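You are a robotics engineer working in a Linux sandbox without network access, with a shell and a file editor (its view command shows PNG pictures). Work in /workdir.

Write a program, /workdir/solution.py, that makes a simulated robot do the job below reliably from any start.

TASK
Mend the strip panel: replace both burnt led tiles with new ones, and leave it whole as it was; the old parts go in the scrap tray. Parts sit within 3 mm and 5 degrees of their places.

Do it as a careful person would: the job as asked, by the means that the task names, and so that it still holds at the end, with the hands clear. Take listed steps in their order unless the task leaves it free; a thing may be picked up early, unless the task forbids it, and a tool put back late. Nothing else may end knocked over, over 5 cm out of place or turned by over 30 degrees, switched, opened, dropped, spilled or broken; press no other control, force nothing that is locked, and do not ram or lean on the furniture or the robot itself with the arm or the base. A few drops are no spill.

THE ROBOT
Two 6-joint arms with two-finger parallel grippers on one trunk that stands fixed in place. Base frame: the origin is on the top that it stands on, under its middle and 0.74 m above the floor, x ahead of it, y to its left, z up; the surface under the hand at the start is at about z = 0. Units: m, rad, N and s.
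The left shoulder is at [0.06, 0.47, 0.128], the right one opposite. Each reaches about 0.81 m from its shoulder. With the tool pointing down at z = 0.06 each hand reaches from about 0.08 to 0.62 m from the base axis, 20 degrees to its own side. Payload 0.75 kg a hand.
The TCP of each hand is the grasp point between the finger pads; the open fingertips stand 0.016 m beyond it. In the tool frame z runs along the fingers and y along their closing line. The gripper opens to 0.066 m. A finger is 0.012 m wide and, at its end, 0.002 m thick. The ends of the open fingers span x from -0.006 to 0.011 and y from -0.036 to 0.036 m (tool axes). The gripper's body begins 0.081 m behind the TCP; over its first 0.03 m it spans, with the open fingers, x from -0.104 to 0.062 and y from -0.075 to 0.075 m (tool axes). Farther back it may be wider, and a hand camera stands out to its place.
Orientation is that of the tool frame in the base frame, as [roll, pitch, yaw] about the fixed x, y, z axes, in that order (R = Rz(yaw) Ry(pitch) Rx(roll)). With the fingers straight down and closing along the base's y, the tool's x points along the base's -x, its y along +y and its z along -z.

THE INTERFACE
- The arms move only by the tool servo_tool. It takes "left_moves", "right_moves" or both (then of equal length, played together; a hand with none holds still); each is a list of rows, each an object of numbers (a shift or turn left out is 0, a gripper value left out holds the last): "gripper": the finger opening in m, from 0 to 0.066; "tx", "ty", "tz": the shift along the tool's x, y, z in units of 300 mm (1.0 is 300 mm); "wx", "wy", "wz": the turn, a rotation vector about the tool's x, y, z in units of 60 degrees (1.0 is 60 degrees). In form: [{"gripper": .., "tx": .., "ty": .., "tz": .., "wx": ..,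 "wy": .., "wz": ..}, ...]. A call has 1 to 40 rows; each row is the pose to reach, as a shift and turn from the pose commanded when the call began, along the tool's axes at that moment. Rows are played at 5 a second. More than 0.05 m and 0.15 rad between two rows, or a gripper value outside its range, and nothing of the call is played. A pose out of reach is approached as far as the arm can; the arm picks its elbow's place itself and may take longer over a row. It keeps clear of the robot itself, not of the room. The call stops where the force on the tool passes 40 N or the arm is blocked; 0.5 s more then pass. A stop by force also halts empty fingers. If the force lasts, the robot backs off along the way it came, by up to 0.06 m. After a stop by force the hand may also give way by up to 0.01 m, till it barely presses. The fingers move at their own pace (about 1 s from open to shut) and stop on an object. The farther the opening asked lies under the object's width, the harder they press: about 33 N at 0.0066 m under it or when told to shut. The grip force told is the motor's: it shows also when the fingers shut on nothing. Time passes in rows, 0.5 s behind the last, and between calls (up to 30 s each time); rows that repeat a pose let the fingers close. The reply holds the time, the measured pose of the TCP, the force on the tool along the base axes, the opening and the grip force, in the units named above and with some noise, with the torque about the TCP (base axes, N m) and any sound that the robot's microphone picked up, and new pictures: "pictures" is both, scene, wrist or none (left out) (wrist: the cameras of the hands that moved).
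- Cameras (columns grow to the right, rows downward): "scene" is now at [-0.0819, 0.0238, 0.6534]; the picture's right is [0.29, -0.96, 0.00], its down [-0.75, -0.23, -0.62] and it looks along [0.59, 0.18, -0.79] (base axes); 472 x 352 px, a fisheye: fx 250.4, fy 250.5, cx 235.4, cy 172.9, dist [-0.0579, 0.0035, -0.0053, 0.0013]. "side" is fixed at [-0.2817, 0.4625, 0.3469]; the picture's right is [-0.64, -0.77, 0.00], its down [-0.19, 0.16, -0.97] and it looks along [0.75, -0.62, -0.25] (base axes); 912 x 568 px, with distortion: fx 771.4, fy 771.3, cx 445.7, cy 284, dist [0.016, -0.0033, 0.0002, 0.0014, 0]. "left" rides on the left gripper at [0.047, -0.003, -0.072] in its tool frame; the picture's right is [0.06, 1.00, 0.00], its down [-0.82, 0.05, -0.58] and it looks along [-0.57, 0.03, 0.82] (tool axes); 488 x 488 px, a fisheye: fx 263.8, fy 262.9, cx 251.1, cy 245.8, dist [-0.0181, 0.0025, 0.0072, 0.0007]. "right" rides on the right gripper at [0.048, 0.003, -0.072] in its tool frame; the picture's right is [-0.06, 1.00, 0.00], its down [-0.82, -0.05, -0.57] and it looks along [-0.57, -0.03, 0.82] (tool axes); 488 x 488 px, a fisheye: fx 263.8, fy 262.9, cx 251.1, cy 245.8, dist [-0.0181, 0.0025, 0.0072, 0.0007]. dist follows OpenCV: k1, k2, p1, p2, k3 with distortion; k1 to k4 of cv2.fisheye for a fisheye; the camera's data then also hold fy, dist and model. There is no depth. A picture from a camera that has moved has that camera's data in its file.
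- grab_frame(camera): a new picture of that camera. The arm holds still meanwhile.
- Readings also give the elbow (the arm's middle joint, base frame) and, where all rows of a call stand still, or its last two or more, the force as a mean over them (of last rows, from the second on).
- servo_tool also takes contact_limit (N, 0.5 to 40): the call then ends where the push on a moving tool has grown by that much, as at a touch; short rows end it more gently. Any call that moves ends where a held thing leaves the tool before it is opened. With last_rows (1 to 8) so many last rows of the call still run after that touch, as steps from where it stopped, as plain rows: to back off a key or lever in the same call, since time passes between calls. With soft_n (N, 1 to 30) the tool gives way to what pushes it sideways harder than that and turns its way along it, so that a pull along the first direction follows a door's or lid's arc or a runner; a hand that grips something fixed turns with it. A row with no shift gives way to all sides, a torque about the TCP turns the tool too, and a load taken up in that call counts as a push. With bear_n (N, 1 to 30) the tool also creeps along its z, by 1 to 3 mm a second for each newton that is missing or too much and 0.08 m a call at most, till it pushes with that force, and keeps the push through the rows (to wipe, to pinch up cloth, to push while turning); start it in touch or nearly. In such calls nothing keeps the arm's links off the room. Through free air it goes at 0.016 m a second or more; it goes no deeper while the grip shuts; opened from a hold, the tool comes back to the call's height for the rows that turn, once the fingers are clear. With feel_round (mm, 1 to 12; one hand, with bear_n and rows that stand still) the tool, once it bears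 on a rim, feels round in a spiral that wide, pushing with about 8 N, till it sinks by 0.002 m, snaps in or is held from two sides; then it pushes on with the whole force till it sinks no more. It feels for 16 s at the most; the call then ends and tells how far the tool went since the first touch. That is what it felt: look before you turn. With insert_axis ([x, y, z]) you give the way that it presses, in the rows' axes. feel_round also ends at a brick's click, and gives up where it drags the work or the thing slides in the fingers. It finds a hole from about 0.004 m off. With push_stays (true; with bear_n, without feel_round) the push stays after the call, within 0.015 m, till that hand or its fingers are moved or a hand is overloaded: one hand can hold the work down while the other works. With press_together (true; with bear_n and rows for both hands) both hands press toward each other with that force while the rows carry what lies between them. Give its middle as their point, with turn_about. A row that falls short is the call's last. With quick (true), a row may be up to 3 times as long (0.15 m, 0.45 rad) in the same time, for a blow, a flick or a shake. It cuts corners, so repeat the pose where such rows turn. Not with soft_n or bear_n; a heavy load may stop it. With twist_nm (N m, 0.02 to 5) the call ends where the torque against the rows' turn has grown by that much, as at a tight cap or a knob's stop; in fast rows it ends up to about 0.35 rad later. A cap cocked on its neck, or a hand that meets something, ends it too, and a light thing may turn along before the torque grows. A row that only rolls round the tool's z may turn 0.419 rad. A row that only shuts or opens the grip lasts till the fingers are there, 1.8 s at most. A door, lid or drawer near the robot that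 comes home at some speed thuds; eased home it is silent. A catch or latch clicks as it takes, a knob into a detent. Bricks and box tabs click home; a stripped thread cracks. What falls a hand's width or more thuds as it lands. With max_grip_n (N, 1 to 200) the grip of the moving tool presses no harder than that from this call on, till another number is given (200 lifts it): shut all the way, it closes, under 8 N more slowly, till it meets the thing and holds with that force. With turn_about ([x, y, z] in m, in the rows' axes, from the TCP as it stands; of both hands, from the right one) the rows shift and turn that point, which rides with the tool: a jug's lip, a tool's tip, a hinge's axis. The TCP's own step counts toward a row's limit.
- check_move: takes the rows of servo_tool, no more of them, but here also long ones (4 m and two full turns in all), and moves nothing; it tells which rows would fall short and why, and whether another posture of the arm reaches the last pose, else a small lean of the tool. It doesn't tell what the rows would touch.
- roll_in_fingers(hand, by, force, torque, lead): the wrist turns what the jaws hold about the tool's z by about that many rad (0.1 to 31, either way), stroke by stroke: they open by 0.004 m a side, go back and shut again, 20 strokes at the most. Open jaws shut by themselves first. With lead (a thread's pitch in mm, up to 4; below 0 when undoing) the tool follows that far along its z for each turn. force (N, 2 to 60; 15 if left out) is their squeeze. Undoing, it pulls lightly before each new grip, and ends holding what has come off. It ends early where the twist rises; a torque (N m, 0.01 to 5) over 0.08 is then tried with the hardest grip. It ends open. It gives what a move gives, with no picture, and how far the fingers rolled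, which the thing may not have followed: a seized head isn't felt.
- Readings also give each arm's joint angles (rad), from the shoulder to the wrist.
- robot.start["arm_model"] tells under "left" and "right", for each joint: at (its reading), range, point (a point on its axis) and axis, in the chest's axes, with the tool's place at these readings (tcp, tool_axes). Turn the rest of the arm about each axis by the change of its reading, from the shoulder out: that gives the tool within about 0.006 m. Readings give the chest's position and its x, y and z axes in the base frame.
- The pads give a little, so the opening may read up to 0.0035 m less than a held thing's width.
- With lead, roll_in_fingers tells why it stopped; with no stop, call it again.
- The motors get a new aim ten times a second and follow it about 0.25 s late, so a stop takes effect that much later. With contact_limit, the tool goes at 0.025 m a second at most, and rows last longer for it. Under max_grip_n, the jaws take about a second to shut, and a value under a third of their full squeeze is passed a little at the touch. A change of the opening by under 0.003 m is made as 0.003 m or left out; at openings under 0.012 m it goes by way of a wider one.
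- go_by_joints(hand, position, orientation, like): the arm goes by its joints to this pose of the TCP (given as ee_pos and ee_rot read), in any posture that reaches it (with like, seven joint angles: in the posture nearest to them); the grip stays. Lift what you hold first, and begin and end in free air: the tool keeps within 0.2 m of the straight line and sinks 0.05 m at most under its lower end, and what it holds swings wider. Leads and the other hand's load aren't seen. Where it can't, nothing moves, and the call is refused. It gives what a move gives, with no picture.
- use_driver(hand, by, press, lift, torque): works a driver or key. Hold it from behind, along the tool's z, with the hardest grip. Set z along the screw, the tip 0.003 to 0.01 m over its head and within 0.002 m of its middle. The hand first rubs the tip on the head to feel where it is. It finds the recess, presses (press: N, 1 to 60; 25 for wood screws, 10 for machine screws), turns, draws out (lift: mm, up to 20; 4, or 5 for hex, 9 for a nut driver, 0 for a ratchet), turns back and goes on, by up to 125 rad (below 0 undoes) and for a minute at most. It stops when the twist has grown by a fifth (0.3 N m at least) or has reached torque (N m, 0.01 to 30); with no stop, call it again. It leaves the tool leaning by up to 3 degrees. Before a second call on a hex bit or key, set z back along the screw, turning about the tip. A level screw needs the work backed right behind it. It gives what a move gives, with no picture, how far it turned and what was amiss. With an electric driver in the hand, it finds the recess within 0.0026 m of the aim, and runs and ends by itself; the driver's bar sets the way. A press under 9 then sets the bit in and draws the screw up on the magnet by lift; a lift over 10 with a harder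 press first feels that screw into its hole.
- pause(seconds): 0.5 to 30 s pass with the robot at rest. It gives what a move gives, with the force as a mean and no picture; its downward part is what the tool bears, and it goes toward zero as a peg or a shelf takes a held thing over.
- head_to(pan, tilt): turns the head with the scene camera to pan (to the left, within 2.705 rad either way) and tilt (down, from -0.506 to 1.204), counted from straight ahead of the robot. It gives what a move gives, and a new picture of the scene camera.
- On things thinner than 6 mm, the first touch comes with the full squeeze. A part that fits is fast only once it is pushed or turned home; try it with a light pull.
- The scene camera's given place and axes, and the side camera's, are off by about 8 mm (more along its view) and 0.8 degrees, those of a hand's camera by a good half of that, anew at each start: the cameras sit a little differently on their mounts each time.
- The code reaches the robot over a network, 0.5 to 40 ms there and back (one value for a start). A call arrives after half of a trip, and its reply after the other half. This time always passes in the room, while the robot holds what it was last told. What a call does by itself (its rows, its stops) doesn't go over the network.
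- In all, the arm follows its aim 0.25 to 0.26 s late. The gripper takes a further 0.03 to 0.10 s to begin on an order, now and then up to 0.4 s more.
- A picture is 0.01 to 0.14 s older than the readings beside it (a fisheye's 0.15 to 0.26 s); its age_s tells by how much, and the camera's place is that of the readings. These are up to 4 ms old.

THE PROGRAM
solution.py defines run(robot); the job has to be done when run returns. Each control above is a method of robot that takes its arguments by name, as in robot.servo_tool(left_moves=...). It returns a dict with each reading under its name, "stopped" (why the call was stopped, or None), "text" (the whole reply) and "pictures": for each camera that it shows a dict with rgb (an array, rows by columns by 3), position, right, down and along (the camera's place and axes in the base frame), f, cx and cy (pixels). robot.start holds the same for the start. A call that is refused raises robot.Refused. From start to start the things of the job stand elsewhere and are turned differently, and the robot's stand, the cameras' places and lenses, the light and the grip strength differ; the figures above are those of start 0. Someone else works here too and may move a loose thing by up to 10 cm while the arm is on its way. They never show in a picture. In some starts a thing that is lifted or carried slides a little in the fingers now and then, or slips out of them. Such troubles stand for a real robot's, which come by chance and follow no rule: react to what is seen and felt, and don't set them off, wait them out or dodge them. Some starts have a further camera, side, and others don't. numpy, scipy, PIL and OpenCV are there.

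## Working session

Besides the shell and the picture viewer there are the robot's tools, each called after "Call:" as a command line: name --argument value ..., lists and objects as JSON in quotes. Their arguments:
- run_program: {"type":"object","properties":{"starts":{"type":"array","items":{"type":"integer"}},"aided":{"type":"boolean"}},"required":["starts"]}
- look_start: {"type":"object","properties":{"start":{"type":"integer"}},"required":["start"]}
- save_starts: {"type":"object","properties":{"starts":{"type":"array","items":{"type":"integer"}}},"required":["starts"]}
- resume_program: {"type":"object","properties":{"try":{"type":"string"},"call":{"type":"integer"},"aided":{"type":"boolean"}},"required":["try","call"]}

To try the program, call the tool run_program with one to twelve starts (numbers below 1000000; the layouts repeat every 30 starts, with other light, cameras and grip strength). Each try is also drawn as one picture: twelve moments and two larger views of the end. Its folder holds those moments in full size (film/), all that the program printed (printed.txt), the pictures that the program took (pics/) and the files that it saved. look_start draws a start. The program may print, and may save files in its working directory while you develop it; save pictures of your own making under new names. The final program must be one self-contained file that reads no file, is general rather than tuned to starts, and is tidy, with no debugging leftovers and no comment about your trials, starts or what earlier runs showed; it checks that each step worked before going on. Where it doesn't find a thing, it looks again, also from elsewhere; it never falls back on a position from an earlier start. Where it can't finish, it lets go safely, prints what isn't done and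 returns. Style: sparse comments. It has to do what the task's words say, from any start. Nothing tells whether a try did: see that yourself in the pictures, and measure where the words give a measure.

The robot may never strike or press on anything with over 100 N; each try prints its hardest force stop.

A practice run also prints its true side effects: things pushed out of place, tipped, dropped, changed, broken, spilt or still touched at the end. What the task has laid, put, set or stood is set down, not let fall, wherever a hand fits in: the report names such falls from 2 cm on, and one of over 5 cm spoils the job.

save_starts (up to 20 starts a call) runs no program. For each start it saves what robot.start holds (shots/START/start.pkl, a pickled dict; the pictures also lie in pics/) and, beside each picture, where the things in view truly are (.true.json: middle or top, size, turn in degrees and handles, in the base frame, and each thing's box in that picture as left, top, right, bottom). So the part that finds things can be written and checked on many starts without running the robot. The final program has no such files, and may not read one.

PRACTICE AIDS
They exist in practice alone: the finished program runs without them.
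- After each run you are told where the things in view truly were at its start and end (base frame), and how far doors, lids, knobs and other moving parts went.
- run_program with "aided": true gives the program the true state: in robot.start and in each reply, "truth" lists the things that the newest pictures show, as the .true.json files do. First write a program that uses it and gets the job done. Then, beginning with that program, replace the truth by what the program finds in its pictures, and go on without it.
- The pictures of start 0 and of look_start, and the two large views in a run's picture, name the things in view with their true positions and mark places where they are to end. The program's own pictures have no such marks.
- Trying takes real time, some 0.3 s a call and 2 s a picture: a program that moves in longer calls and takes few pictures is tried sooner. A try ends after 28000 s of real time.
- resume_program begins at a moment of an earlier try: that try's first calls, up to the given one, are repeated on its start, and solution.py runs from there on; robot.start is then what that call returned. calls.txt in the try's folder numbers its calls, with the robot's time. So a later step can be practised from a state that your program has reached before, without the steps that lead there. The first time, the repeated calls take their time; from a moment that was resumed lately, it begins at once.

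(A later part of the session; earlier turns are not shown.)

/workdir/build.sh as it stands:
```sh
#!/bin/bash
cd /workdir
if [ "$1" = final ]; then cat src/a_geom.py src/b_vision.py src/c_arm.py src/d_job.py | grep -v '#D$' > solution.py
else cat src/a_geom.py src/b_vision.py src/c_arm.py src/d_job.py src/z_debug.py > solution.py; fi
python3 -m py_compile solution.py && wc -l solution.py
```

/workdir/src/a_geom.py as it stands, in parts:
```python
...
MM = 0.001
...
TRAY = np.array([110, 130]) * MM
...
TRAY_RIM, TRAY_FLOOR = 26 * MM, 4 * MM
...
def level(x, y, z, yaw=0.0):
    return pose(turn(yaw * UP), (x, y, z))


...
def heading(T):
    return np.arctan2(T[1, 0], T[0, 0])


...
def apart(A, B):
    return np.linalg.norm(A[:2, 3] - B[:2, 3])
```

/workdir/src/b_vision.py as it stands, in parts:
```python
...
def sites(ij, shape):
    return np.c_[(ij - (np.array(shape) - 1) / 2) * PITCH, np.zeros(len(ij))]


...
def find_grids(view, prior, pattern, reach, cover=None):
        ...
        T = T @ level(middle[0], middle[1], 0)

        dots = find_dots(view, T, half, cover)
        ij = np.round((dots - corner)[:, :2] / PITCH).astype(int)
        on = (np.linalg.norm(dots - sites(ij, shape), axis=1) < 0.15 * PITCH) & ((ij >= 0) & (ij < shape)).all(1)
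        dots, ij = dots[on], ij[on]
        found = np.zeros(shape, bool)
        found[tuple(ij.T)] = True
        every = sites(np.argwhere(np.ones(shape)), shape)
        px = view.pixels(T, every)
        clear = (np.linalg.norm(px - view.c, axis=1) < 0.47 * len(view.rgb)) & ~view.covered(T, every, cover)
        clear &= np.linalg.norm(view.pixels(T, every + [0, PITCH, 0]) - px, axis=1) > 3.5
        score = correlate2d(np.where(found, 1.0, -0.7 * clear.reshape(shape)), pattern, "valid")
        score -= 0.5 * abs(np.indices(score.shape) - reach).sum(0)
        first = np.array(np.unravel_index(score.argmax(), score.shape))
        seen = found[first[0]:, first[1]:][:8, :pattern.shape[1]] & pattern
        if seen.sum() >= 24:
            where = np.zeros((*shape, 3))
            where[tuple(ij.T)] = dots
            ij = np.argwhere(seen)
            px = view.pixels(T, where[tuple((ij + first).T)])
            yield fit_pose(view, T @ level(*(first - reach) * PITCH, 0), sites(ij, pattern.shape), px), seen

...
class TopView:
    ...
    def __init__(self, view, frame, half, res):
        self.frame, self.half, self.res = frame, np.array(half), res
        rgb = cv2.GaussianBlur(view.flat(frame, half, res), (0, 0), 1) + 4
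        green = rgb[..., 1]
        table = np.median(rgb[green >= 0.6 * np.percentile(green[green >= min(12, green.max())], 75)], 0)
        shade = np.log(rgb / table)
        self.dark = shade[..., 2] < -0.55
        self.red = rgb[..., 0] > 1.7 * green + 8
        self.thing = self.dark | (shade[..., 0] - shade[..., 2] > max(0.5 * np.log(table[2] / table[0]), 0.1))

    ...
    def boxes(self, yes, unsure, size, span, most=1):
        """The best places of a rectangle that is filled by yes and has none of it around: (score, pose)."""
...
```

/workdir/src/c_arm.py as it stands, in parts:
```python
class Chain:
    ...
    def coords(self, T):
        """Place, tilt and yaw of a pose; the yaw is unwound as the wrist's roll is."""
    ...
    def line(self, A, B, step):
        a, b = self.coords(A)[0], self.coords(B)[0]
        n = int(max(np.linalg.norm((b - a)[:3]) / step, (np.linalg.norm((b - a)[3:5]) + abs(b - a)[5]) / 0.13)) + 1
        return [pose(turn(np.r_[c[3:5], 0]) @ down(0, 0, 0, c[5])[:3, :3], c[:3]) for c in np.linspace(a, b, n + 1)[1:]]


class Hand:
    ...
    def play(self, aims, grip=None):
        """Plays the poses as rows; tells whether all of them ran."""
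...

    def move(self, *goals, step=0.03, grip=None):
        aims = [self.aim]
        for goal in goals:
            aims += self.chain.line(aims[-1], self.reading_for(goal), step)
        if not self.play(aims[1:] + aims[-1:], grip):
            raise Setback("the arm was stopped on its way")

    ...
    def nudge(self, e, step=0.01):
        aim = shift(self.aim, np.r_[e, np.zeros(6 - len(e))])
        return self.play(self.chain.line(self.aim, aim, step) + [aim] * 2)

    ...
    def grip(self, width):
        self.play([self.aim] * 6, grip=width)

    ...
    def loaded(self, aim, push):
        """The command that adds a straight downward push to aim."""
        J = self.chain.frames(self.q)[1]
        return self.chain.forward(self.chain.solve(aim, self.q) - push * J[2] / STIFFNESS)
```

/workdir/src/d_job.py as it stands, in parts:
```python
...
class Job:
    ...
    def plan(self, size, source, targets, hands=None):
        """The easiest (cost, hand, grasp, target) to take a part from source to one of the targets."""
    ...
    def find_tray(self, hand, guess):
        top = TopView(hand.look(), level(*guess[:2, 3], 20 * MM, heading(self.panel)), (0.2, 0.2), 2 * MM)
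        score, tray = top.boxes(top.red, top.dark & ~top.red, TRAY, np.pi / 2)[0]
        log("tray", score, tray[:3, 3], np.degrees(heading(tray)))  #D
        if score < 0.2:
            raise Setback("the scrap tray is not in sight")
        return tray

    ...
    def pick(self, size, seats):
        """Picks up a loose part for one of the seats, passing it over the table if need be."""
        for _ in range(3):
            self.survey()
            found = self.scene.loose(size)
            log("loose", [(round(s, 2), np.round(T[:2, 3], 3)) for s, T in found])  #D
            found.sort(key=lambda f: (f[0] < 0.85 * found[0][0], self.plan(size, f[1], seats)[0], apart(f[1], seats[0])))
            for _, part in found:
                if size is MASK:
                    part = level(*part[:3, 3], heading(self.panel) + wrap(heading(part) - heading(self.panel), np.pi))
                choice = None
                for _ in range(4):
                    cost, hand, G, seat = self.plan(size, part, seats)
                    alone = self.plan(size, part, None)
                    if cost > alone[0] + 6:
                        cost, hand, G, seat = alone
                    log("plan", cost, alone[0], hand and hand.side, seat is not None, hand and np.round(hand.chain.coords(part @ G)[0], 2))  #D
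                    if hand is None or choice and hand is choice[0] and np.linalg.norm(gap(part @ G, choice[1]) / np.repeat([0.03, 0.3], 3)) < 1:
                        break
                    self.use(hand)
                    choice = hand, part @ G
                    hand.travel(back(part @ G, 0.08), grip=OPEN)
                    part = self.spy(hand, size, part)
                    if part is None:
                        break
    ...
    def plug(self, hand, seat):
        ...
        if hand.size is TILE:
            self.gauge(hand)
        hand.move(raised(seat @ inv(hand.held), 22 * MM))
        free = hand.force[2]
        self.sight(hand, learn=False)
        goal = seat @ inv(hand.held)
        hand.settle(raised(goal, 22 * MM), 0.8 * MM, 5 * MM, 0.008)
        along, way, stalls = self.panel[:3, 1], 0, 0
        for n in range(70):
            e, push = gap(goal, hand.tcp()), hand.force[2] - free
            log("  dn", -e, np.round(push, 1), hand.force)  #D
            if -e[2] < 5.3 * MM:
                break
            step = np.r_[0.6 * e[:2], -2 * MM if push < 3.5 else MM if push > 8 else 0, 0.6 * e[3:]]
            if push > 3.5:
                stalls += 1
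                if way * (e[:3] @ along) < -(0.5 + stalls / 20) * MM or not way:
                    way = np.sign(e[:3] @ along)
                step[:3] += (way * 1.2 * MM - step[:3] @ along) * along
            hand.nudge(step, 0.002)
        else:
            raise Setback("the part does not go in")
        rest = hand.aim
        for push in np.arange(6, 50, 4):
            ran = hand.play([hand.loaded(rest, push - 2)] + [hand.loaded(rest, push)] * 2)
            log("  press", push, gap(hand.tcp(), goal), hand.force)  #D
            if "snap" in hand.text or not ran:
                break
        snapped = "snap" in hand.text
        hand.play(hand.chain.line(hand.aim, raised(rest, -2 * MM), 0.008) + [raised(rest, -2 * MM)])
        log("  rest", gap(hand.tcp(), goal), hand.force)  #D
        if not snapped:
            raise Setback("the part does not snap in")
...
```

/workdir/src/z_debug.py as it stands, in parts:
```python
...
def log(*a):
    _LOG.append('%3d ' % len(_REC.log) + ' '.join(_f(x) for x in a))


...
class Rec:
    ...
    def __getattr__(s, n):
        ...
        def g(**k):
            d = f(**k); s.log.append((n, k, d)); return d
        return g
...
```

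View /workdir/tmp/m.png

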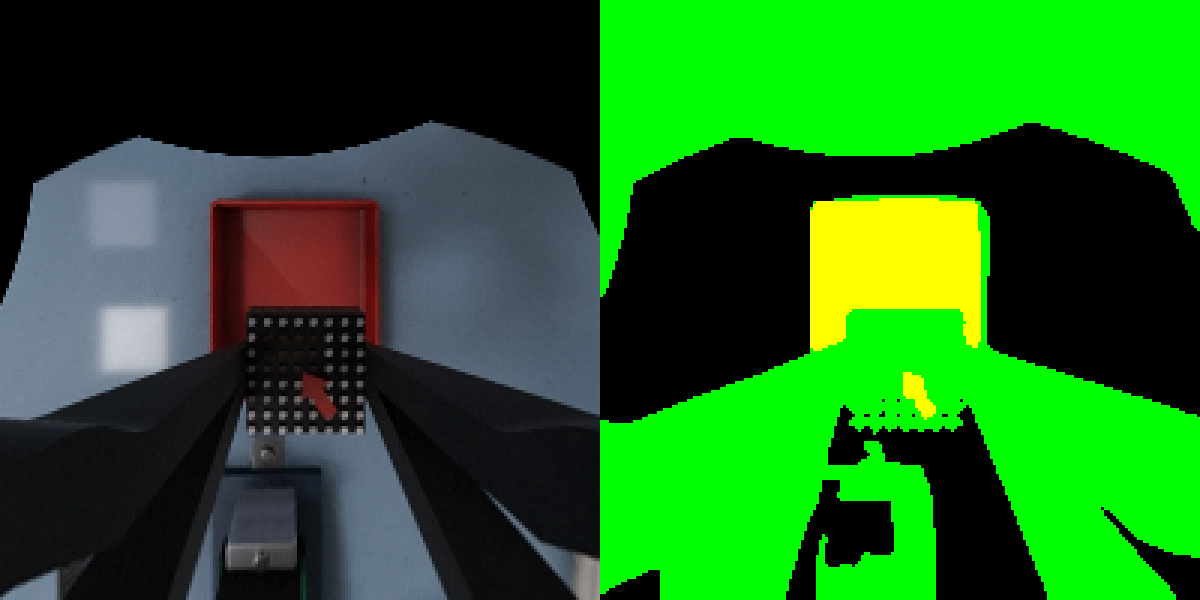

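```bash
cd /workdir && python3 - <<'EOF'
s=open('src/b_vision.py').read()
s=s.replace("""        self.red = rgb[..., 0] > 1.7 * green + 8
""","""        self.red = rgb[..., 0] > 1.7 * green + 4
        self.black = (shade[..., 2] < -1.2) & ~self.red
""")
open('src/b_vision.py','w').write(s)
s=open('src/d_job.py').read()
s=s.replace("level(*guess[:2, 3], 20 * MM, heading(self.panel))","level(*guess[:2, 3], TRAY_RIM, heading(self.panel))").replace("top.boxes(top.red, top.dark & ~top.red, TRAY","top.boxes(top.red, top.black, TRAY")
s=s.replace("""            found.sort(key=lambda f: (f[0] < 0.85 * found[0][0], self.plan(size, f[1], seats)[0], apart(f[1], seats[0])))
            for _, part in found:
""","""            for _, part in sorted(found, key=lambda f: (f[0] < 0.8 * found[0][0], self.plan(size, f[1], seats)[0], apart(f[1], seats[0]))):
""")
open('src/d_job.py','w').write(s)
EOF
./build.sh
```

```text
936 solution.py
```

Call:
run_program --starts '[0,8]'

```text
start 0: the program ran to its end; ended at 213 s after 160 calls; force stops 1, the hardest at 40 N; side effects: sr tile5 is still touched; picture: runs/010_start0/film.png
truly, at the start (base frame, m): led tile middle [0.31, 0.086, 0.044], turned -90.0 degrees; led tile middle [0.439, -0.013, 0.008], turned -6.0 degrees; led tile middle [0.31, 0.009, 0.044], turned -90.0 degrees; led tile middle [0.31, -0.029, 0.044], turned -90.0 degrees; led tile middle [0.31, -0.068, 0.044], turned -90.0 degrees; led tile middle [0.158, 0.007, 0.008], turned -18.0 degrees; louvred mask middle [0.31, 0.048, 0.046], turned -90.0 degrees; louvred mask middle [0.31, -0.068, 0.046], turned -90.0 degrees; burnt led tile middle [0.31, 0.048, 0.044], turned -90.0 degrees; burnt led tile middle [0.31, -0.106, 0.044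], turned -90.0 degrees; scrap tray inside top [0.33, -0.285, 0.004], turned -90.0 degrees; scrap tray middle [0.33, -0.285, 0.013], turned -90.0 degrees; leaflet middle [0.623, 0.054, 0.133], turned -85.0 degrees; blue driver middle [0.36, 0.475, 0.01], turned -89.0 degrees; short green bar middle [0.265, 0.475, 0.009], turned -2.0 degrees
truly, at the end (base frame, m): led tile middle [0.31, 0.086, 0.044], turned -90.0 degrees; led tile middle [0.439, -0.013, 0.008], turned -6.0 degrees; led tile middle [0.31, 0.009, 0.044], turned -90.0 degrees; led tile middle [0.31, -0.029, 0.044], turned -90.0 degrees; led tile middle [0.31, -0.068, 0.044], turned -90.0 degrees; led tile middle [0.314, -0.099, 0.054], turned 90.0 degrees; louvred mask middle [0.31, 0.048, 0.046], turned -90.0 degrees; louvred mask middle [0.192, -0.117, 0.01], turned -90.0 degrees; burnt led tile middle [0.31, 0.048, 0.044], turned -90.0 degrees; burnt led tile middle [0.331, -0.256, 0.012], turned -90.0 degrees; scrap tray inside top [0.33, -0.285, 0.004], turned -90.0 degrees; scrap tray middle [0.33, -0.285, 0.013], turned -90.0 degrees; short green bar middle [0.265, 0.475, 0.009], turned -2.0 degrees; long green bar middle [0.265, 0.525, 0.009], turned -94.0 degrees; blue driver middle [0.36, 0.475, 0.01], turned -89.0 degrees; long green bar middle [0.362, 0.525, 0.009], turned -88.0 degrees
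CRASH "solution.py", line 878, in mend
    self.fit_tile(k)
    ~~~~~~~~~~~~~^^^
  File "solution.py", line 859, in fit_tile
    self.plug(hand, seat)
    ~~~~~~~~~^^^^^^^^^^^^
  File "solution.py", line 843, in plug
    raise Setback("the part does not go in")
<run_path>.Setback: the part does not go in

setbacks: [] real 725 s

start 8: the program ran to its end; ended at 264 s after 193 calls; force stops 0; side effects: sr mask1 is still touched; picture: runs/010_start8/film.png
truly, at the start (base frame, m): led tile middle [0.26, 0.036, 0.044], turned -90.0 degrees; led tile middle [0.361, 0.199, 0.008], turned 48.0 degrees; led tile middle [0.26, -0.041, 0.044], turned -90.0 degrees; led tile middle [0.26, -0.079, 0.044], turned -90.0 degrees; led tile middle [0.26, -0.118, 0.044], turned -90.0 degrees; led tile middle [0.114, -0.022, 0.008], turned 145.0 degrees; louvred mask middle [0.26, -0.002, 0.046], turned -90.0 degrees; louvred mask middle [0.26, -0.118, 0.046], turned -90.0 degrees; burnt led tile middle [0.26, -0.002, 0.044], turned -90.0 degrees; burnt led tile middle [0.26, -0.156, 0.044], turned -90.0 degrees; scrap tray inside top [0.28, -0.335, 0.004], turned -90.0 degrees; scrap tray middle [0.28, -0.335, 0.013], turned -90.0 degrees; leaflet middle [0.547, -0.106, 0.133], turned -87.0 degrees
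truly, at the end (base frame, m): led tile middle [0.26, 0.036, 0.044], turned -90.0 degrees; led tile middle [0.361, 0.199, 0.008], turned 48.0 degrees; led tile middle [0.26, -0.041, 0.044], turned -90.0 degrees; led tile middle [0.26, -0.079, 0.044], turned -90.0 degrees; led tile middle [0.26, -0.118, 0.044], turned -90.0 degrees; led tile middle [0.26, -0.156, 0.044], turned -90.0 degrees; louvred mask middle [0.26, -0.002, 0.046], turned -90.0 degrees; louvred mask middle [0.26, -0.106, 0.056], turned -90.0 degrees; burnt led tile middle [0.26, -0.002, 0.044], turned -90.0 degrees; burnt led tile middle [0.282, -0.306, 0.012], turned -90.0 degrees; scrap tray inside top [0.28, -0.335, 0.004], turned -90.0 degrees; scrap tray middle [0.28, -0.335, 0.013], turned -90.0 degrees; long green bar middle [0.312, 0.475, 0.009], turned -88.0 degrees; long green bar middle [0.215, 0.475, 0.009], turned -94.0 degrees; blue driver middle [0.31, 0.425, 0.01], turned -89.0 degrees; long green bar middle [0.312, 0.525, 0.009], turned -91.0 degrees
CRASH .py", line 879, in mend
    self.put_on_mask(m)
    ~~~~~~~~~~~~~~~~^^^
  File "solution.py", line 865, in put_on_mask
    self.plug(hand, seat)
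    ~~~~~~~~~^^^^^^^^^^^^
  File "solution.py", line 843, in plug
    raise Setback("the part does not go in")
<run_path>.Setback: the part does not go in

setbacks: [] real 915 s
```

```bash
cd /workdir; sed -n '/loose/,$p' runs/010_start0/log.txt | cut -c1-150 | head -64; echo; sed -n '/loose/,$p' runs/010_start8/log.txt | cut -c1-150 | head -85
```

```text
 68 loose [(np.float64(0.77), array([ 0.442, -0.005])), (np.float64(0.71), array([0.162, 0.015])), (np.float64(0.59), array([ 0.197, -0.143])), (np.fl
 68 plan 0.043 0.000 right True [160.0 10.0 20.0|0.0 -0.0 165.0]
 70 spy tile 64 [6.2 -2.1 0.1|-0.4 -0.9 -2.4]
 70 plan 0.034 0.000 right True [170.0 10.0 20.0|0.0 -0.0 162.7]
 72 spy tile 64 [-0.0 -0.2 -0.5|-0.4 -0.7 0.0]
 73 settle 0 [-2.2 -0.9 -3.8|-0.1 0.9 -0.1]
 74 settle 0 [-1.7 -0.9 -0.6|-0.4 0.7 -0.4]
 75 seize 0.036
 77 gauge 64 [-0.3 1.5 1.0|-0.3 -1.0 0.4]
 79 gauge 64 [-0.0 -0.0 0.0|-0.3 0.0 0.0]
 81 sight right [0.9 9.6 0.8|0.0 -0.3 -0.0] [0 32 64 64 28 13]
 91 settle 9 [0.6 0.6 -2.7|0.2 0.1 0.1]
 91   dn [-0.6 -0.6 24.7|-0.2 -0.1 -0.1] -3.000 [0.87 1.91 -0.61]
 92   dn [0.1 0.1 24.6|0.2 -0.4 -0.0] -1.900 [0.94 1.62 0.47]
 93   dn [-0.0 0.8 24.5|0.3 -0.2 0.1] -2.100 [0.25 1.62 0.31]
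 94   dn [0.1 0.8 24.3|0.5 0.0 0.1] -1.500 [0.06 0.68 0.89]
 95   dn [0.1 1.0 23.2|0.6 -0.1 0.1] -1.400 [0.08 0.07 1.03]
 96   dn [0.8 -0.7 20.4|-0.1 -0.1 -0.1] -1.800 [0.47 0.15 0.65]
 97   dn [1.1 -0.2 18.2|-0.1 -0.1 -0.2] -1.000 [-0.08 -0.53 1.36]
 98   dn [0.1 -0.6 16.8|-0.2 0.2 -0.2] -1.600 [-0.55 -0.64 0.75]
 99   dn [0.7 -0.2 16.5|-0.0 0.1 -0.3] 5.300 [0.13 0.04 7.69]
100   dn [0.7 -0.1 16.5|0.1 0.0 -0.2] 3.900 [-0.79 -0.42 6.33]
101   dn [0.7 -0.1 16.5|-0.1 0.1 -0.2] 1.800 [-2.65 -3.94 4.16]
102   dn [0.8 0.1 16.5|-0.1 0.0 -0.1] 4.400 [-1.31 -3.47 6.84]
103   dn [0.8 0.2 16.5|-0.1 0.0 -0.1] 3.500 [-1.66 -4.11 5.87]
104   dn [0.9 1.0 16.3|0.1 -0.1 -0.0] 5.600 [-1.92 -4.49 8.0]
105   dn [1.0 1.1 16.3|0.1 -0.1 -0.0] 9.200 [0.28 -1.42 11.56]
106   dn [1.0 1.1 16.2|0.2 -0.2 -0.0] 8.100 [1.75 0.72 10.46]
107   dn [1.0 1.1 16.2|0.5 -0.4 -0.0] 6.300 [2.88 3.21 8.72]
108   dn [0.9 0.9 16.2|0.5 -0.4 -0.0] 5.100 [4.12 4.9 7.54]
109   dn [-0.1 -0.3 16.4|0.1 -0.2 -0.0] 3.300 [2.98 2.95 5.69]
110   dn [-0.2 -0.3 16.4|0.2 -0.2 -0.0] 6.900 [3.29 3.19 9.34]
111   dn [-2.2 -3.8 12.2|-0.7 0.3 -0.0] 4.700 [2.15 2.86 7.11]
112   dn [-2.1 -3.2 10.5|-0.6 0.4 0.3] -1.300 [0.24 0.34 1.07]
113   dn [-1.6 -2.7 10.5|-0.5 0.2 0.3] 0.700 [-1.49 -2.46 3.09]
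114   dn [-1.4 -1.6 10.3|-0.2 0.2 0.2] 4.600 [-3.52 -6.98 7.01]
115   dn [-1.3 -1.6 10.3|-0.2 0.1 0.2] 5.700 [-5.4 -8.79 8.07]
116   dn [-1.1 -1.5 10.4|-0.3 0.2 0.2] 8.400 [-6.83 -11.75 10.78]
117   dn [-1.0 -1.5 10.4|-0.3 0.4 0.1] 6.500 [-7.07 -11.3 8.92]
118   dn [-0.4 -1.7 10.6|-0.4 0.3 0.0] 7.200 [-8.33 -13.17 9.64]
119   dn [-0.3 -1.7 10.6|-0.4 0.3 0.0] 7.600 [-7.45 -12.47 10.0]
120   dn [-0.1 -1.7 10.6|-0.4 0.2 0.0] 10.900 [-6.79 -13.66 13.28]
121   dn [0.1 -1.7 10.5|-0.4 0.2 0.0] 8.800 [-7.73 -14.6 11.18]
122   dn [0.2 -1.6 10.3|-0.3 0.2 0.0] 9.100 [-7.79 -16.55 11.48]
123   dn [0.4 -1.6 10.3|-0.3 0.2 0.0] 7.600 [-7.99 -17.12 10.04]
124   dn [0.7 -1.5 10.3|-0.4 0.0 -0.1] 10.700 [-9.1 -18.14 13.1]
125   dn [0.9 -1.5 10.3|-0.4 -0.1 -0.1] 11.200 [-6.59 -16.97 13.61]
126   dn [1.0 -1.5 10.2|-0.3 0.0 0.0] 10.100 [-6.71 -16.9 12.5]
127   dn [1.1 -1.6 10.2|-0.3 0.0 0.0] 7.800 [-7.74 -19.35 10.2]
128   dn [1.2 -1.6 10.2|-0.3 -0.0 -0.1] 6.400 [-8.46 -21.42 8.78]
129   dn [1.5 -1.4 10.2|-0.2 0.0 -0.1] 10.600 [-7.1 -19.66 13.04]
130   dn [1.7 -1.4 10.2|-0.1 0.0 -0.1] 9.100 [-6.07 -19.27 11.5]
131   dn [1.9 -1.4 10.3|-0.1 0.0 -0.1] 5.600 [-6.13 -20.48 8.0]
132   dn [2.0 -1.5 10.3|-0.1 0.1 -0.3] 5.200 [-5.66 -21.84 7.6]
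133   dn [2.1 -1.7 10.4|-0.1 -0.1 -0.5] 8.400 [-5.64 -21.35 10.81]
134   dn [2.3 -1.7 10.4|-0.1 -0.1 -0.5] 6.000 [-6.71 -24.45 8.42]
135   dn [2.4 -1.7 10.4|-0.1 -0.1 -0.5] 4.000 [-7.57 -26.07 6.4]
136   dn [2.6 -1.6 10.4|-0.2 -0.1 -0.5] 3.900 [-7.24 -26.11 6.29]
137   dn [2.7 -1.6 10.4|-0.1 -0.2 -0.1] 5.400 [-5.82 -25.45 7.78]
138   dn [2.7 -1.5 10.4|-0.1 -0.2 -0.1] 6.600 [-4.11 -24.48 9.02]
139   dn [2.7 -1.3 10.4|-0.1 -0.2 -0.1] 6.900 [-3.69 -24.4 9.3]
140   dn [2.7 -1.3 10.4|-0.1 -0.2 -0.2] 8.100 [-3.93 -26.47 10.5]
141   dn [2.8 -1.3 10.4|-0.1 -0.2 -0.3] 5.600 [-4.51 -28.81 8.0]
142   dn [2.8 -1.3 10.5|-0.2 -0.2 -0.3] 5.400 [-4.99 -29.91 7.76]

 62 loose [(np.float64(0.72), array([0.348, 0.192])), (np.float64(0.66), array([ 0.112, -0.025])), (np.float64(0.62), array([ 0.14 , -0.118])), (np.fl
 62 plan 0.000 0.000 right True [140.0 -180.0 20.0|0.0 -0.0 269.9]
 64 spy tile 47 [1.2 24.4 1.4|-2.0 -1.4 0.1]
 64 plan 0.006 0.006 right True [140.0 -120.0 20.0|0.0 -0.0 269.9]
 66 spy tile 46 [-1.5 -32.9 -0.1|-1.9 -2.8 0.3]
 66 plan 1.538 1.051 right True [110.0 -30.0 20.0|5.7 5.7 135.2]
 68 spy tile 64 [-0.5 1.8 0.9|0.1 0.5 10.7]
 68 plan 0.472 0.472 right True [110.0 -20.0 20.0|0.0 -0.0 145.5]
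 70 spy tile 64 [0.6 0.1 0.3|-0.4 0.8 0.0]
 72 settle 1 [-1.9 0.3 0.7|0.1 0.4 0.1]
 74 settle 1 [0.4 -0.7 0.4|0.0 -0.3 -0.0]
 75 seize 0.036
 77 gauge 64 [-0.1 0.5 0.3|-0.0 0.7 -0.2]
 79 gauge 63 [-0.0 0.0 -0.0|-0.1 -0.1 -0.0]
 81 sight right [0.4 -0.5 -0.2|0.0 0.0 -0.2] [0 16 64 64 43 15]
 82 settle 1 [-0.4 0.5 0.1|0.2 -0.0 -0.1]
 82   dn [0.4 -0.5 21.9|-0.2 0.0 0.1] 0.400 [-0.3 0.85 1.54]
 83   dn [0.7 -0.2 19.9|-0.2 0.0 0.0] 0.100 [-0.15 0.3 1.17]
 84   dn [0.3 -0.6 17.6|0.2 0.3 -0.2] 0.400 [-0.13 0.41 1.55]
 85   dn [0.3 -0.6 17.1|0.2 0.1 -0.2] 0.400 [0.26 0.11 1.5]
 86   dn [0.7 -0.1 15.1|0.2 0.2 -0.2] 0.100 [0.16 0.47 1.2]
 87   dn [1.2 -1.5 11.7|-0.3 0.0 -0.0] -0.100 [-0.23 -0.88 1.01]
 88   dn [1.5 -0.7 10.8|-0.2 -0.1 0.0] -0.200 [0.47 -0.19 0.92]
 89   dn [0.8 -0.9 7.6|0.0 -0.1 0.1] -0.000 [1.08 0.37 1.07]
 90   dn [0.2 0.3 6.6|0.3 -0.3 0.1] 0.300 [0.48 -0.34 1.42]
 91   dn [-0.6 0.5 4.2|0.3 -0.1 -0.0] 0.300 [0.72 0.32 1.4]
 92   press 6 [-0.6 0.1 1.6|-0.1 0.1 0.1] [0.5 3.1 2.9]
 93   press 10 [-0.6 0.1 1.3|-0.1 0.1 0.1] [3.2 3.4 7.9]
 94   press 14 [-0.6 0.1 1.2|-0.1 -0.0 0.1] [3.5 4.5 12.5]
 95   press 18 [-0.6 0.1 1.1|-0.1 -0.0 0.1] [3.1 6.3 16.4]
 96   press 22 [-0.7 0.2 1.0|0.2 -0.1 0.1] [4.3 6.8 21.9]
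 97   press 26 [-0.7 0.2 0.9|0.2 -0.1 0.1] [3.4 5.9 21.0]
 98   press 30 [-0.7 0.2 0.8|0.2 -0.1 0.1] [6.1 9.4 24.4]
 99    >> heard: snap
 99   press 34 [-0.5 0.6 -0.1|0.2 -0.2 0.2] [6.6 11.2 31.3]
100   rest [-0.3 0.4 0.4|0.2 -0.2 0.1] [1.4 4.0 -2.6]
103 sight right [-0.1 0.3 0.6|-0.0 -0.1 0.1] [64 64 64 64 45 19]
105 loose [(np.float64(0.86), array([ 0.14 , -0.148]))]
105 plan 0.000 0.000 right True [140.0 -150.0 20.0|0.0 -0.0 271.6]
107 spy mask 0.765 [2.1 -6.0 0.0|0.0 0.0 0.1]
107 plan 0.000 0.000 right True [140.0 -150.0 20.0|0.0 -0.0 271.6]
109 spy mask 0.796 [0.0 0.0 0.0|0.0 0.0 0.1]
110 settle 0 [-1.9 -1.4 -3.4|-0.0 0.6 -0.2]
115 settle 4 [-0.2 -0.4 0.3|0.0 -0.2 0.0]
116 seize 0.043
118 gauge 155 [0.3 1.2 -0.0|0.2 0.2 -0.8]
121 sight right [-0.2 9.4 -0.1|0.0 0.1 0.0] [0 0 0 16 53 41]
124 settle 3 [-0.4 -0.3 1.5|0.4 -0.2 0.3]
124   dn [0.4 0.3 20.5|-0.4 0.2 -0.3] -3.800 [-1.06 -2.23 -1.33]
125   dn [1.5 2.4 19.5|0.3 -0.0 -0.4] -2.200 [1.67 2.48 0.34]
126   dn [1.4 2.4 19.1|0.5 -0.1 0.1] -0.100 [1.84 3.09 2.36]
127   dn [1.2 2.2 18.7|0.7 -0.3 0.2] 1.500 [2.59 3.98 4.02]
128   dn [0.5 1.4 18.8|0.6 -0.2 0.2] 1.700 [2.1 2.43 4.17]
129   dn [-0.1 0.5 17.8|0.5 -0.1 -0.0] 3.200 [2.25 3.21 5.68]
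130   dn [-0.2 0.3 17.8|0.4 -0.1 0.0] 4.100 [1.23 2.06 6.57]
131   dn [-0.3 0.2 17.8|0.4 -0.1 0.0] 2.600 [1.36 1.77 5.11]
132   dn [-0.2 -0.7 17.5|0.0 -0.2 0.2] 3.000 [0.17 -0.15 5.53]
133   dn [0.1 -1.0 15.5|-0.2 -0.0 0.2] 4.400 [0.68 -0.44 6.86]
134   dn [-0.1 -0.9 14.1|-0.4 0.0 0.2] 3.800 [-0.69 -2.6 6.31]
135   dn [-0.2 -1.2 13.5|-0.5 0.1 0.1] 4.100 [-0.74 -2.58 6.6]
136   dn [-0.2 -1.1 13.4|-0.5 0.1 0.1] 5.200 [-0.22 -2.83 7.73]
137   dn [-0.2 -1.0 13.4|-0.4 0.2 0.0] 4.900 [-0.77 -4.77 7.38]
138   dn [0.2 0.3 12.6|-0.1 0.1 -0.1] 4.000 [-1.53 -5.31 6.52]
139   dn [0.2 0.4 12.5|-0.1 0.0 -0.1] 5.000 [-0.63 -5.26 7.55]
140   dn [0.3 0.4 11.3|-0.3 0.2 -0.2] 4.500 [-1.88 -7.27 6.97]
141   dn [0.2 0.5 11.1|-0.4 0.2 -0.3] 3.700 [-2.27 -8.21 6.19]
142   dn [0.4 2.0 10.8|0.0 0.0 -0.3] 5.000 [-1.14 -6.08 7.49]
143   dn [0.3 2.1 10.8|0.2 0.1 -0.3] 4.700 [-0.58 -4.07 7.21]
144   dn [0.3 2.2 10.8|0.2 0.1 -0.3] 5.400 [-0.21 -2.89 7.9]
145   dn [0.3 2.3 10.7|0.2 0.1 -0.3] 6.300 [1.0 -2.13 8.78]
146   dn [0.2 2.4 10.6|0.2 0.0 -0.2] 3.200 [0.58 -0.58 5.65]
147   dn [0.1 2.4 10.0|0.4 -0.1 -0.2] 5.900 [1.32 0.8 8.38]
148   dn [-0.0 2.4 9.9|0.4 -0.1 -0.0] 3.900 [1.44 2.73 6.44]
149   dn [-0.3 2.3 9.9|0.6 -0.1 0.3] 1.300 [2.01 3.68 3.82]
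150   dn [-0.3 2.2 9.8|0.6 -0.1 0.3] 5.000 [3.31 5.71 7.54]
151   dn [-0.3 2.1 9.8|0.4 -0.2 0.2] 4.100 [1.7 4.26 6.57]
152   dn [-0.3 2.0 9.8|0.4 -0.2 0.2] 4.500 [3.15 5.98 6.98]
153   dn [-0.2 0.4 9.9|-0.1 -0.3 0.2] 2.300 [2.16 5.19 4.76]
154   dn [-0.2 0.1 9.8|-0.1 -0.2 0.2] 3.900 [1.61 3.31 6.36]
155   dn [-0.2 0.0 9.7|-0.1 -0.2 0.2] 4.800 [3.14 5.43 7.27]
156   dn [-0.1 -0.1 9.4|-0.1 -0.2 0.2] 5.700 [3.47 7.42 8.24]
157   dn [-0.2 -1.1 9.1|0.3 0.2 0.4] 6.100 [3.88 9.43 8.59]
158   dn [-0.2 -1.4 9.1|0.2 0.0 0.3] 5.900 [4.15 9.63 8.4]
159   dn [-0.2 -2.9 8.9|-0.1 0.0 0.2] 4.100 [2.56 5.8 6.58]
160   dn [-0.2 -3.1 8.9|-0.1 0.0 0.2] 4.100 [2.54 5.75 6.56]
```

```bash
cd /workdir && python3 - <<'EOF'
s=open('src/b_vision.py').read()
a=s.index("        every = sites(np.argwhere"); b=s.index("        first = np.array(np.unravel")
s=s[:a]+"""        score = correlate2d(found * 1.0, pattern, "valid")
        score -= 2.5 * np.minimum(abs(np.indices(score.shape) - reach).sum(0) * 0.05 + 1, abs(np.indices(score.shape) - reach).sum(0) * 9)
"""+s[b:]
s=s.replace("""        score -= 2.5 * np.minimum(abs(np.indices(score.shape) - reach).sum(0) * 0.05 + 1, abs(np.indices(score.shape) - reach).sum(0) * 9)
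""","""        score -= 0.1 * abs(np.indices(score.shape) - reach).sum(0)
        score[reach, reach] += 3
""")
open('src/b_vision.py','w').write(s)
s=open('src/c_arm.py').read()
s=s.replace("return self.play(self.chain.line(self.aim, aim, step) + [aim] * 2)","return self.play(self.chain.line(self.aim, aim, step))")
s=s.replace("""    def move(self, *goals, step=0.03, grip=None):
        aims = [self.aim]
""","""    def move(self, *goals, grip=None):
        aims, step = [self.aim], 0.045 if self.size is None else 0.03
""")
s=s.replace("self.play([self.aim] * 6, grip=width)","self.play([self.aim] * 3, grip=width)")
open('src/c_arm.py','w').write(s)
s=open('src/d_job.py').read()
s=s.replace("""            ran = hand.play([hand.loaded(rest, push - 2)] + [hand.loaded(rest, push)] * 2)""","""            ran = hand.play([hand.loaded(rest, push)])""")
s=s.replace("np.round(hand.chain.coords(part @ G)[0], 2))","np.round(np.degrees(hand.chain.coords(part @ G)[0][3:])))").replace("""[(round(s, 2), np.round(T[:2, 3], 3)) for s, T in found])""","""*[np.r_[s, T[:2, 3]] for s, T in found])""")
s=s.replace("for n in range(70):","for n in range(45):")
open('src/d_job.py','w').write(s)
s=open('src/z_debug.py').read()
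s=s.replace("            d = f(**k); s.log.append((n, k, d)); return d","            import time; t = time.time(); d = f(**k); d['real'] = time.time() - t; s.log.append((n, k, d)); return d")
open('src/z_debug.py','w').write(s)
EOF
./build.sh
```

```text
933 solution.py
```

Call:
run_program --starts '[0,8,12,17]'

```text
start 0: the program ran to its end; ended at 31 s after 22 calls; force stops 0; side effects: none; picture: runs/011_start0/film.png
truly, at the start (base frame, m): led tile middle [0.31, 0.086, 0.044], turned -90.0 degrees; led tile middle [0.439, -0.013, 0.008], turned -6.0 degrees; led tile middle [0.31, 0.009, 0.044], turned -90.0 degrees; led tile middle [0.31, -0.029, 0.044], turned -90.0 degrees; led tile middle [0.31, -0.068, 0.044], turned -90.0 degrees; led tile middle [0.158, 0.007, 0.008], turned -18.0 degrees; louvred mask middle [0.31, 0.048, 0.046], turned -90.0 degrees; louvred mask middle [0.31, -0.068, 0.046], turned -90.0 degrees; burnt led tile middle [0.31, 0.048, 0.044], turned -90.0 degrees; burnt led tile middle [0.31, -0.106, 0.044], turned -90.0 degrees; scrap tray inside top [0.33, -0.285, 0.004], turned -90.0 degrees; scrap tray middle [0.33, -0.285, 0.013], turned -90.0 degrees; leaflet middle [0.623, 0.054, 0.133], turned -85.0 degrees; blue driver middle [0.36, 0.475, 0.01], turned -89.0 degrees; short green bar middle [0.265, 0.475, 0.009], turned -2.0 degrees
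truly, at the end (base frame, m): led tile middle [0.31, 0.086, 0.044], turned -90.0 degrees; led tile middle [0.439, -0.013, 0.008], turned -6.0 degrees; led tile middle [0.31, 0.009, 0.044], turned -90.0 degrees; led tile middle [0.31, -0.029, 0.044], turned -90.0 degrees; led tile middle [0.31, -0.068, 0.044], turned -90.0 degrees; led tile middle [0.158, 0.007, 0.008], turned -18.0 degrees; louvred mask middle [0.31, 0.048, 0.046], turned -90.0 degrees; louvred mask middle [0.31, -0.068, 0.046], turned -90.0 degrees; burnt led tile middle [0.31, 0.048, 0.044], turned -90.0 degrees; burnt led tile middle [0.31, -0.106, 0.044], turned -90.0 degrees; scrap tray inside top [0.33, -0.285, 0.004], turned -90.0 degrees; scrap tray middle [0.33, -0.285, 0.013], turned -90.0 degrees; short green bar middle [0.265, 0.475, 0.009], turned -2.0 degrees; long green bar middle [0.265, 0.525, 0.009], turned -94.0 degrees; blue driver middle [0.36, 0.475, 0.01], turned -89.0 degrees; long green bar middle [0.362, 0.525, 0.009], turned -88.0 degrees
CRASH eat)
    ~~~~~~~~~~~^^^^^^^^^^^^^^^^^^^^^
  File "solution.py", line 698, in unplug
    hand.seize(size, inv(G))
    ~~~~~~~~~~^^^^^^^^^^^^^^
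  File "solution.py", line 532, in seize
    raise Setback("the fingers did not close on the part")
<run_path>.Setback: the fingers did not close on the part

setbacks: [] real 87 s

start 8: the program ran to its end; ended at 293 s after 268 calls; force stops 1, the hardest at 40 N; side effects: sr tile1 is still touched; picture: runs/011_start8/film.png
truly, at the start (base frame, m): led tile middle [0.26, 0.036, 0.044], turned -90.0 degrees; led tile middle [0.361, 0.199, 0.008], turned 48.0 degrees; led tile middle [0.26, -0.041, 0.044], turned -90.0 degrees; led tile middle [0.26, -0.079, 0.044], turned -90.0 degrees; led tile middle [0.26, -0.118, 0.044], turned -90.0 degrees; led tile middle [0.114, -0.022, 0.008], turned 145.0 degrees; louvred mask middle [0.26, -0.002, 0.046], turned -90.0 degrees; louvred mask middle [0.26, -0.118, 0.046], turned -90.0 degrees; burnt led tile middle [0.26, -0.002, 0.044], turned -90.0 degrees; burnt led tile middle [0.26, -0.156, 0.044], turned -90.0 degrees; scrap tray inside top [0.28, -0.335, 0.004], turned -90.0 degrees; scrap tray middle [0.28, -0.335, 0.013], turned -90.0 degrees; leaflet middle [0.547, -0.106, 0.133], turned -87.0 degrees
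truly, at the end (base frame, m): led tile middle [0.26, 0.036, 0.044], turned -90.0 degrees; led tile middle [0.262, -0.004, 0.05], turned 0.0 degrees; led tile middle [0.26, -0.041, 0.046], turned -90.0 degrees; led tile middle [0.26, -0.079, 0.044], turned -90.0 degrees; led tile middle [0.26, -0.118, 0.044], turned -90.0 degrees; led tile middle [0.26, -0.156, 0.044], turned -90.0 degrees; louvred mask middle [0.143, 0.011, 0.01], turned -90.0 degrees; louvred mask middle [0.26, -0.118, 0.046], turned -90.0 degrees; burnt led tile middle [0.265, -0.364, 0.012], turned -91.0 degrees; burnt led tile middle [0.267, -0.307, 0.012], turned -91.0 degrees; scrap tray inside top [0.265, -0.336, 0.004], turned -91.0 degrees; scrap tray middle [0.265, -0.336, 0.013], turned -91.0 degrees; leaflet middle [0.547, -0.106, 0.133], turned -87.0 degrees; blue driver middle [0.31, 0.425, 0.01], turned -89.0 degrees; short green bar middle [0.215, 0.425, 0.009], turned -2.0 degrees
CRASH "solution.py", line 875, in mend
    self.fit_tile(k)
    ~~~~~~~~~~~~~^^^
  File "solution.py", line 856, in fit_tile
    self.plug(hand, seat)
    ~~~~~~~~~^^^^^^^^^^^^
  File "solution.py", line 840, in plug
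    raise Setback("the part does not go in")
<run_path>.Setback: the part does not go in

setbacks: [] real 715 s

start 12: the program ran to its end; ended at 195 s after 171 calls; force stops 0; side effects: sr tile1 is still touched; picture: runs/011_start12/film.png
truly, at the start (base frame, m): led tile middle [0.31, 0.086, 0.044], turned -90.0 degrees; led tile middle [0.424, 0.029, 0.008], turned 168.0 degrees; led tile middle [0.31, 0.009, 0.044], turned -90.0 degrees; led tile middle [0.31, -0.029, 0.044], turned -90.0 degrees; led tile middle [0.31, -0.068, 0.044], turned -90.0 degrees; led tile middle [0.438, 0.156, 0.008], turned -128.0 degrees; louvred mask middle [0.31, 0.048, 0.046], turned -90.0 degrees; louvred mask middle [0.31, -0.068, 0.046], turned -90.0 degrees; burnt led tile middle [0.31, 0.048, 0.044], turned -90.0 degrees; burnt led tile middle [0.31, -0.106, 0.044], turned -90.0 degrees; scrap tray inside top [0.33, -0.285, 0.004], turned -90.0 degrees; scrap tray middle [0.33, -0.285, 0.013], turned -90.0 degrees; leaflet middle [0.61, 0.04, 0.133], turned -86.0 degrees
truly, at the end (base frame, m): led tile middle [0.31, 0.086, 0.044], turned -90.0 degrees; led tile middle [0.311, -0.105, 0.05], turned 0.0 degrees; led tile middle [0.31, 0.009, 0.044], turned -90.0 degrees; led tile middle [0.31, -0.029, 0.044], turned -90.0 degrees; led tile middle [0.31, -0.067, 0.045], turned -90.0 degrees; led tile middle [0.438, 0.156, 0.008], turned -128.0 degrees; louvred mask middle [0.31, 0.048, 0.046], turned -90.0 degrees; louvred mask middle [0.195, -0.067, 0.01], turned -90.0 degrees; burnt led tile middle [0.31, 0.048, 0.044], turned -90.0 degrees; burnt led tile middle [0.331, -0.257, 0.012], turned -90.0 degrees; scrap tray inside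 top [0.331, -0.287, 0.004], turned -90.0 degrees; scrap tray middle [0.331, -0.287, 0.013], turned -90.0 degrees; short green bar middle [0.265, 0.475, 0.009], turned -2.0 degrees; long green bar middle [0.265, 0.525, 0.009], turned -94.0 degrees; blue driver middle [0.36, 0.475, 0.01], turned -89.0 degrees; short green bar middle [0.265, 0.575, 0.009], turned -4.0 degrees
CRASH "solution.py", line 875, in mend
    self.fit_tile(k)
    ~~~~~~~~~~~~~^^^
  File "solution.py", line 856, in fit_tile
    self.plug(hand, seat)
    ~~~~~~~~~^^^^^^^^^^^^
  File "solution.py", line 840, in plug
    raise Setback("the part does not go in")
<run_path>.Setback: the part does not go in

setbacks: [] real 450 s

start 17: the program ran to its end; ended at 168 s after 152 calls; force stops 0; side effects: sr tile5 is still touched; picture: runs/011_start17/film.png
truly, at the start (base frame, m): led tile middle [0.26, 0.036, 0.044], turned -90.0 degrees; led tile middle [0.261, 0.271, 0.008], turned 0.0 degrees; led tile middle [0.26, -0.041, 0.044], turned -90.0 degrees; led tile middle [0.26, -0.079, 0.044], turned -90.0 degrees; led tile middle [0.26, -0.118, 0.044], turned -90.0 degrees; led tile middle [0.322, 0.118, 0.008], turned 74.0 degrees; louvred mask middle [0.26, -0.002, 0.046], turned -90.0 degrees; louvred mask middle [0.26, -0.118, 0.046], turned -90.0 degrees; burnt led tile middle [0.26, -0.002, 0.044], turned -90.0 degrees; burnt led tile middle [0.26, -0.156, 0.044], turned -90.0 degrees; scrap tray inside top [0.28, -0.335, 0.004], turned -90.0 degrees; black visor middle [0.395, 0.535, 0.021], turned -88.0 degrees; long green bar middle [0.312, 0.475, 0.009], turned -88.0 degrees; blue driver middle [0.31, 0.425, 0.01], turned -89.0 degrees; long green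 bar middle [0.312, 0.525, 0.009], turned -91.0 degrees; scrap tray middle [0.28, -0.335, 0.013], turned -90.0 degrees
truly, at the end (base frame, m): led tile middle [0.26, 0.036, 0.044], turned -90.0 degrees; led tile middle [0.261, 0.271, 0.008], turned 0.0 degrees; led tile middle [0.26, -0.041, 0.044], turned -90.0 degrees; led tile middle [0.26, -0.079, 0.044], turned -90.0 degrees; led tile middle [0.26, -0.118, 0.044], turned -90.0 degrees; led tile middle [0.259, -0.157, 0.05], turned -180.0 degrees; louvred mask middle [0.26, -0.002, 0.046], turned -90.0 degrees; louvred mask middle [0.137, -0.115, 0.01], turned -90.0 degrees; burnt led tile middle [0.26, -0.002, 0.044], turned -90.0 degrees; burnt led tile middle [0.282, -0.305, 0.012], turned -90.0 degrees; scrap tray inside top [0.28, -0.335, 0.004], turned -90.0 degrees; scrap tray middle [0.28, -0.335, 0.013], turned -90.0 degrees; leaflet middle [0.507, -0.153, 0.133], turned -89.0 degrees; long green bar middle [0.312, 0.475, 0.009], turned -88.0 degrees; blue driver middle [0.31, 0.425, 0.01], turned -89.0 degrees; long green bar middle [0.215, 0.475, 0.009], turned -93.0 degrees
CRASH "solution.py", line 875, in mend
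    self.fit_tile(k)
    ~~~~~~~~~~~~~^^^
  File "solution.py", line 856, in fit_tile
    self.plug(hand, seat)
    ~~~~~~~~~^^^^^^^^^^^^
  File "solution.py", line 840, in plug
    raise Setback("the part does not go in")
<run_path>.Setback: the part does not go in

setbacks: [] real 399 s
```

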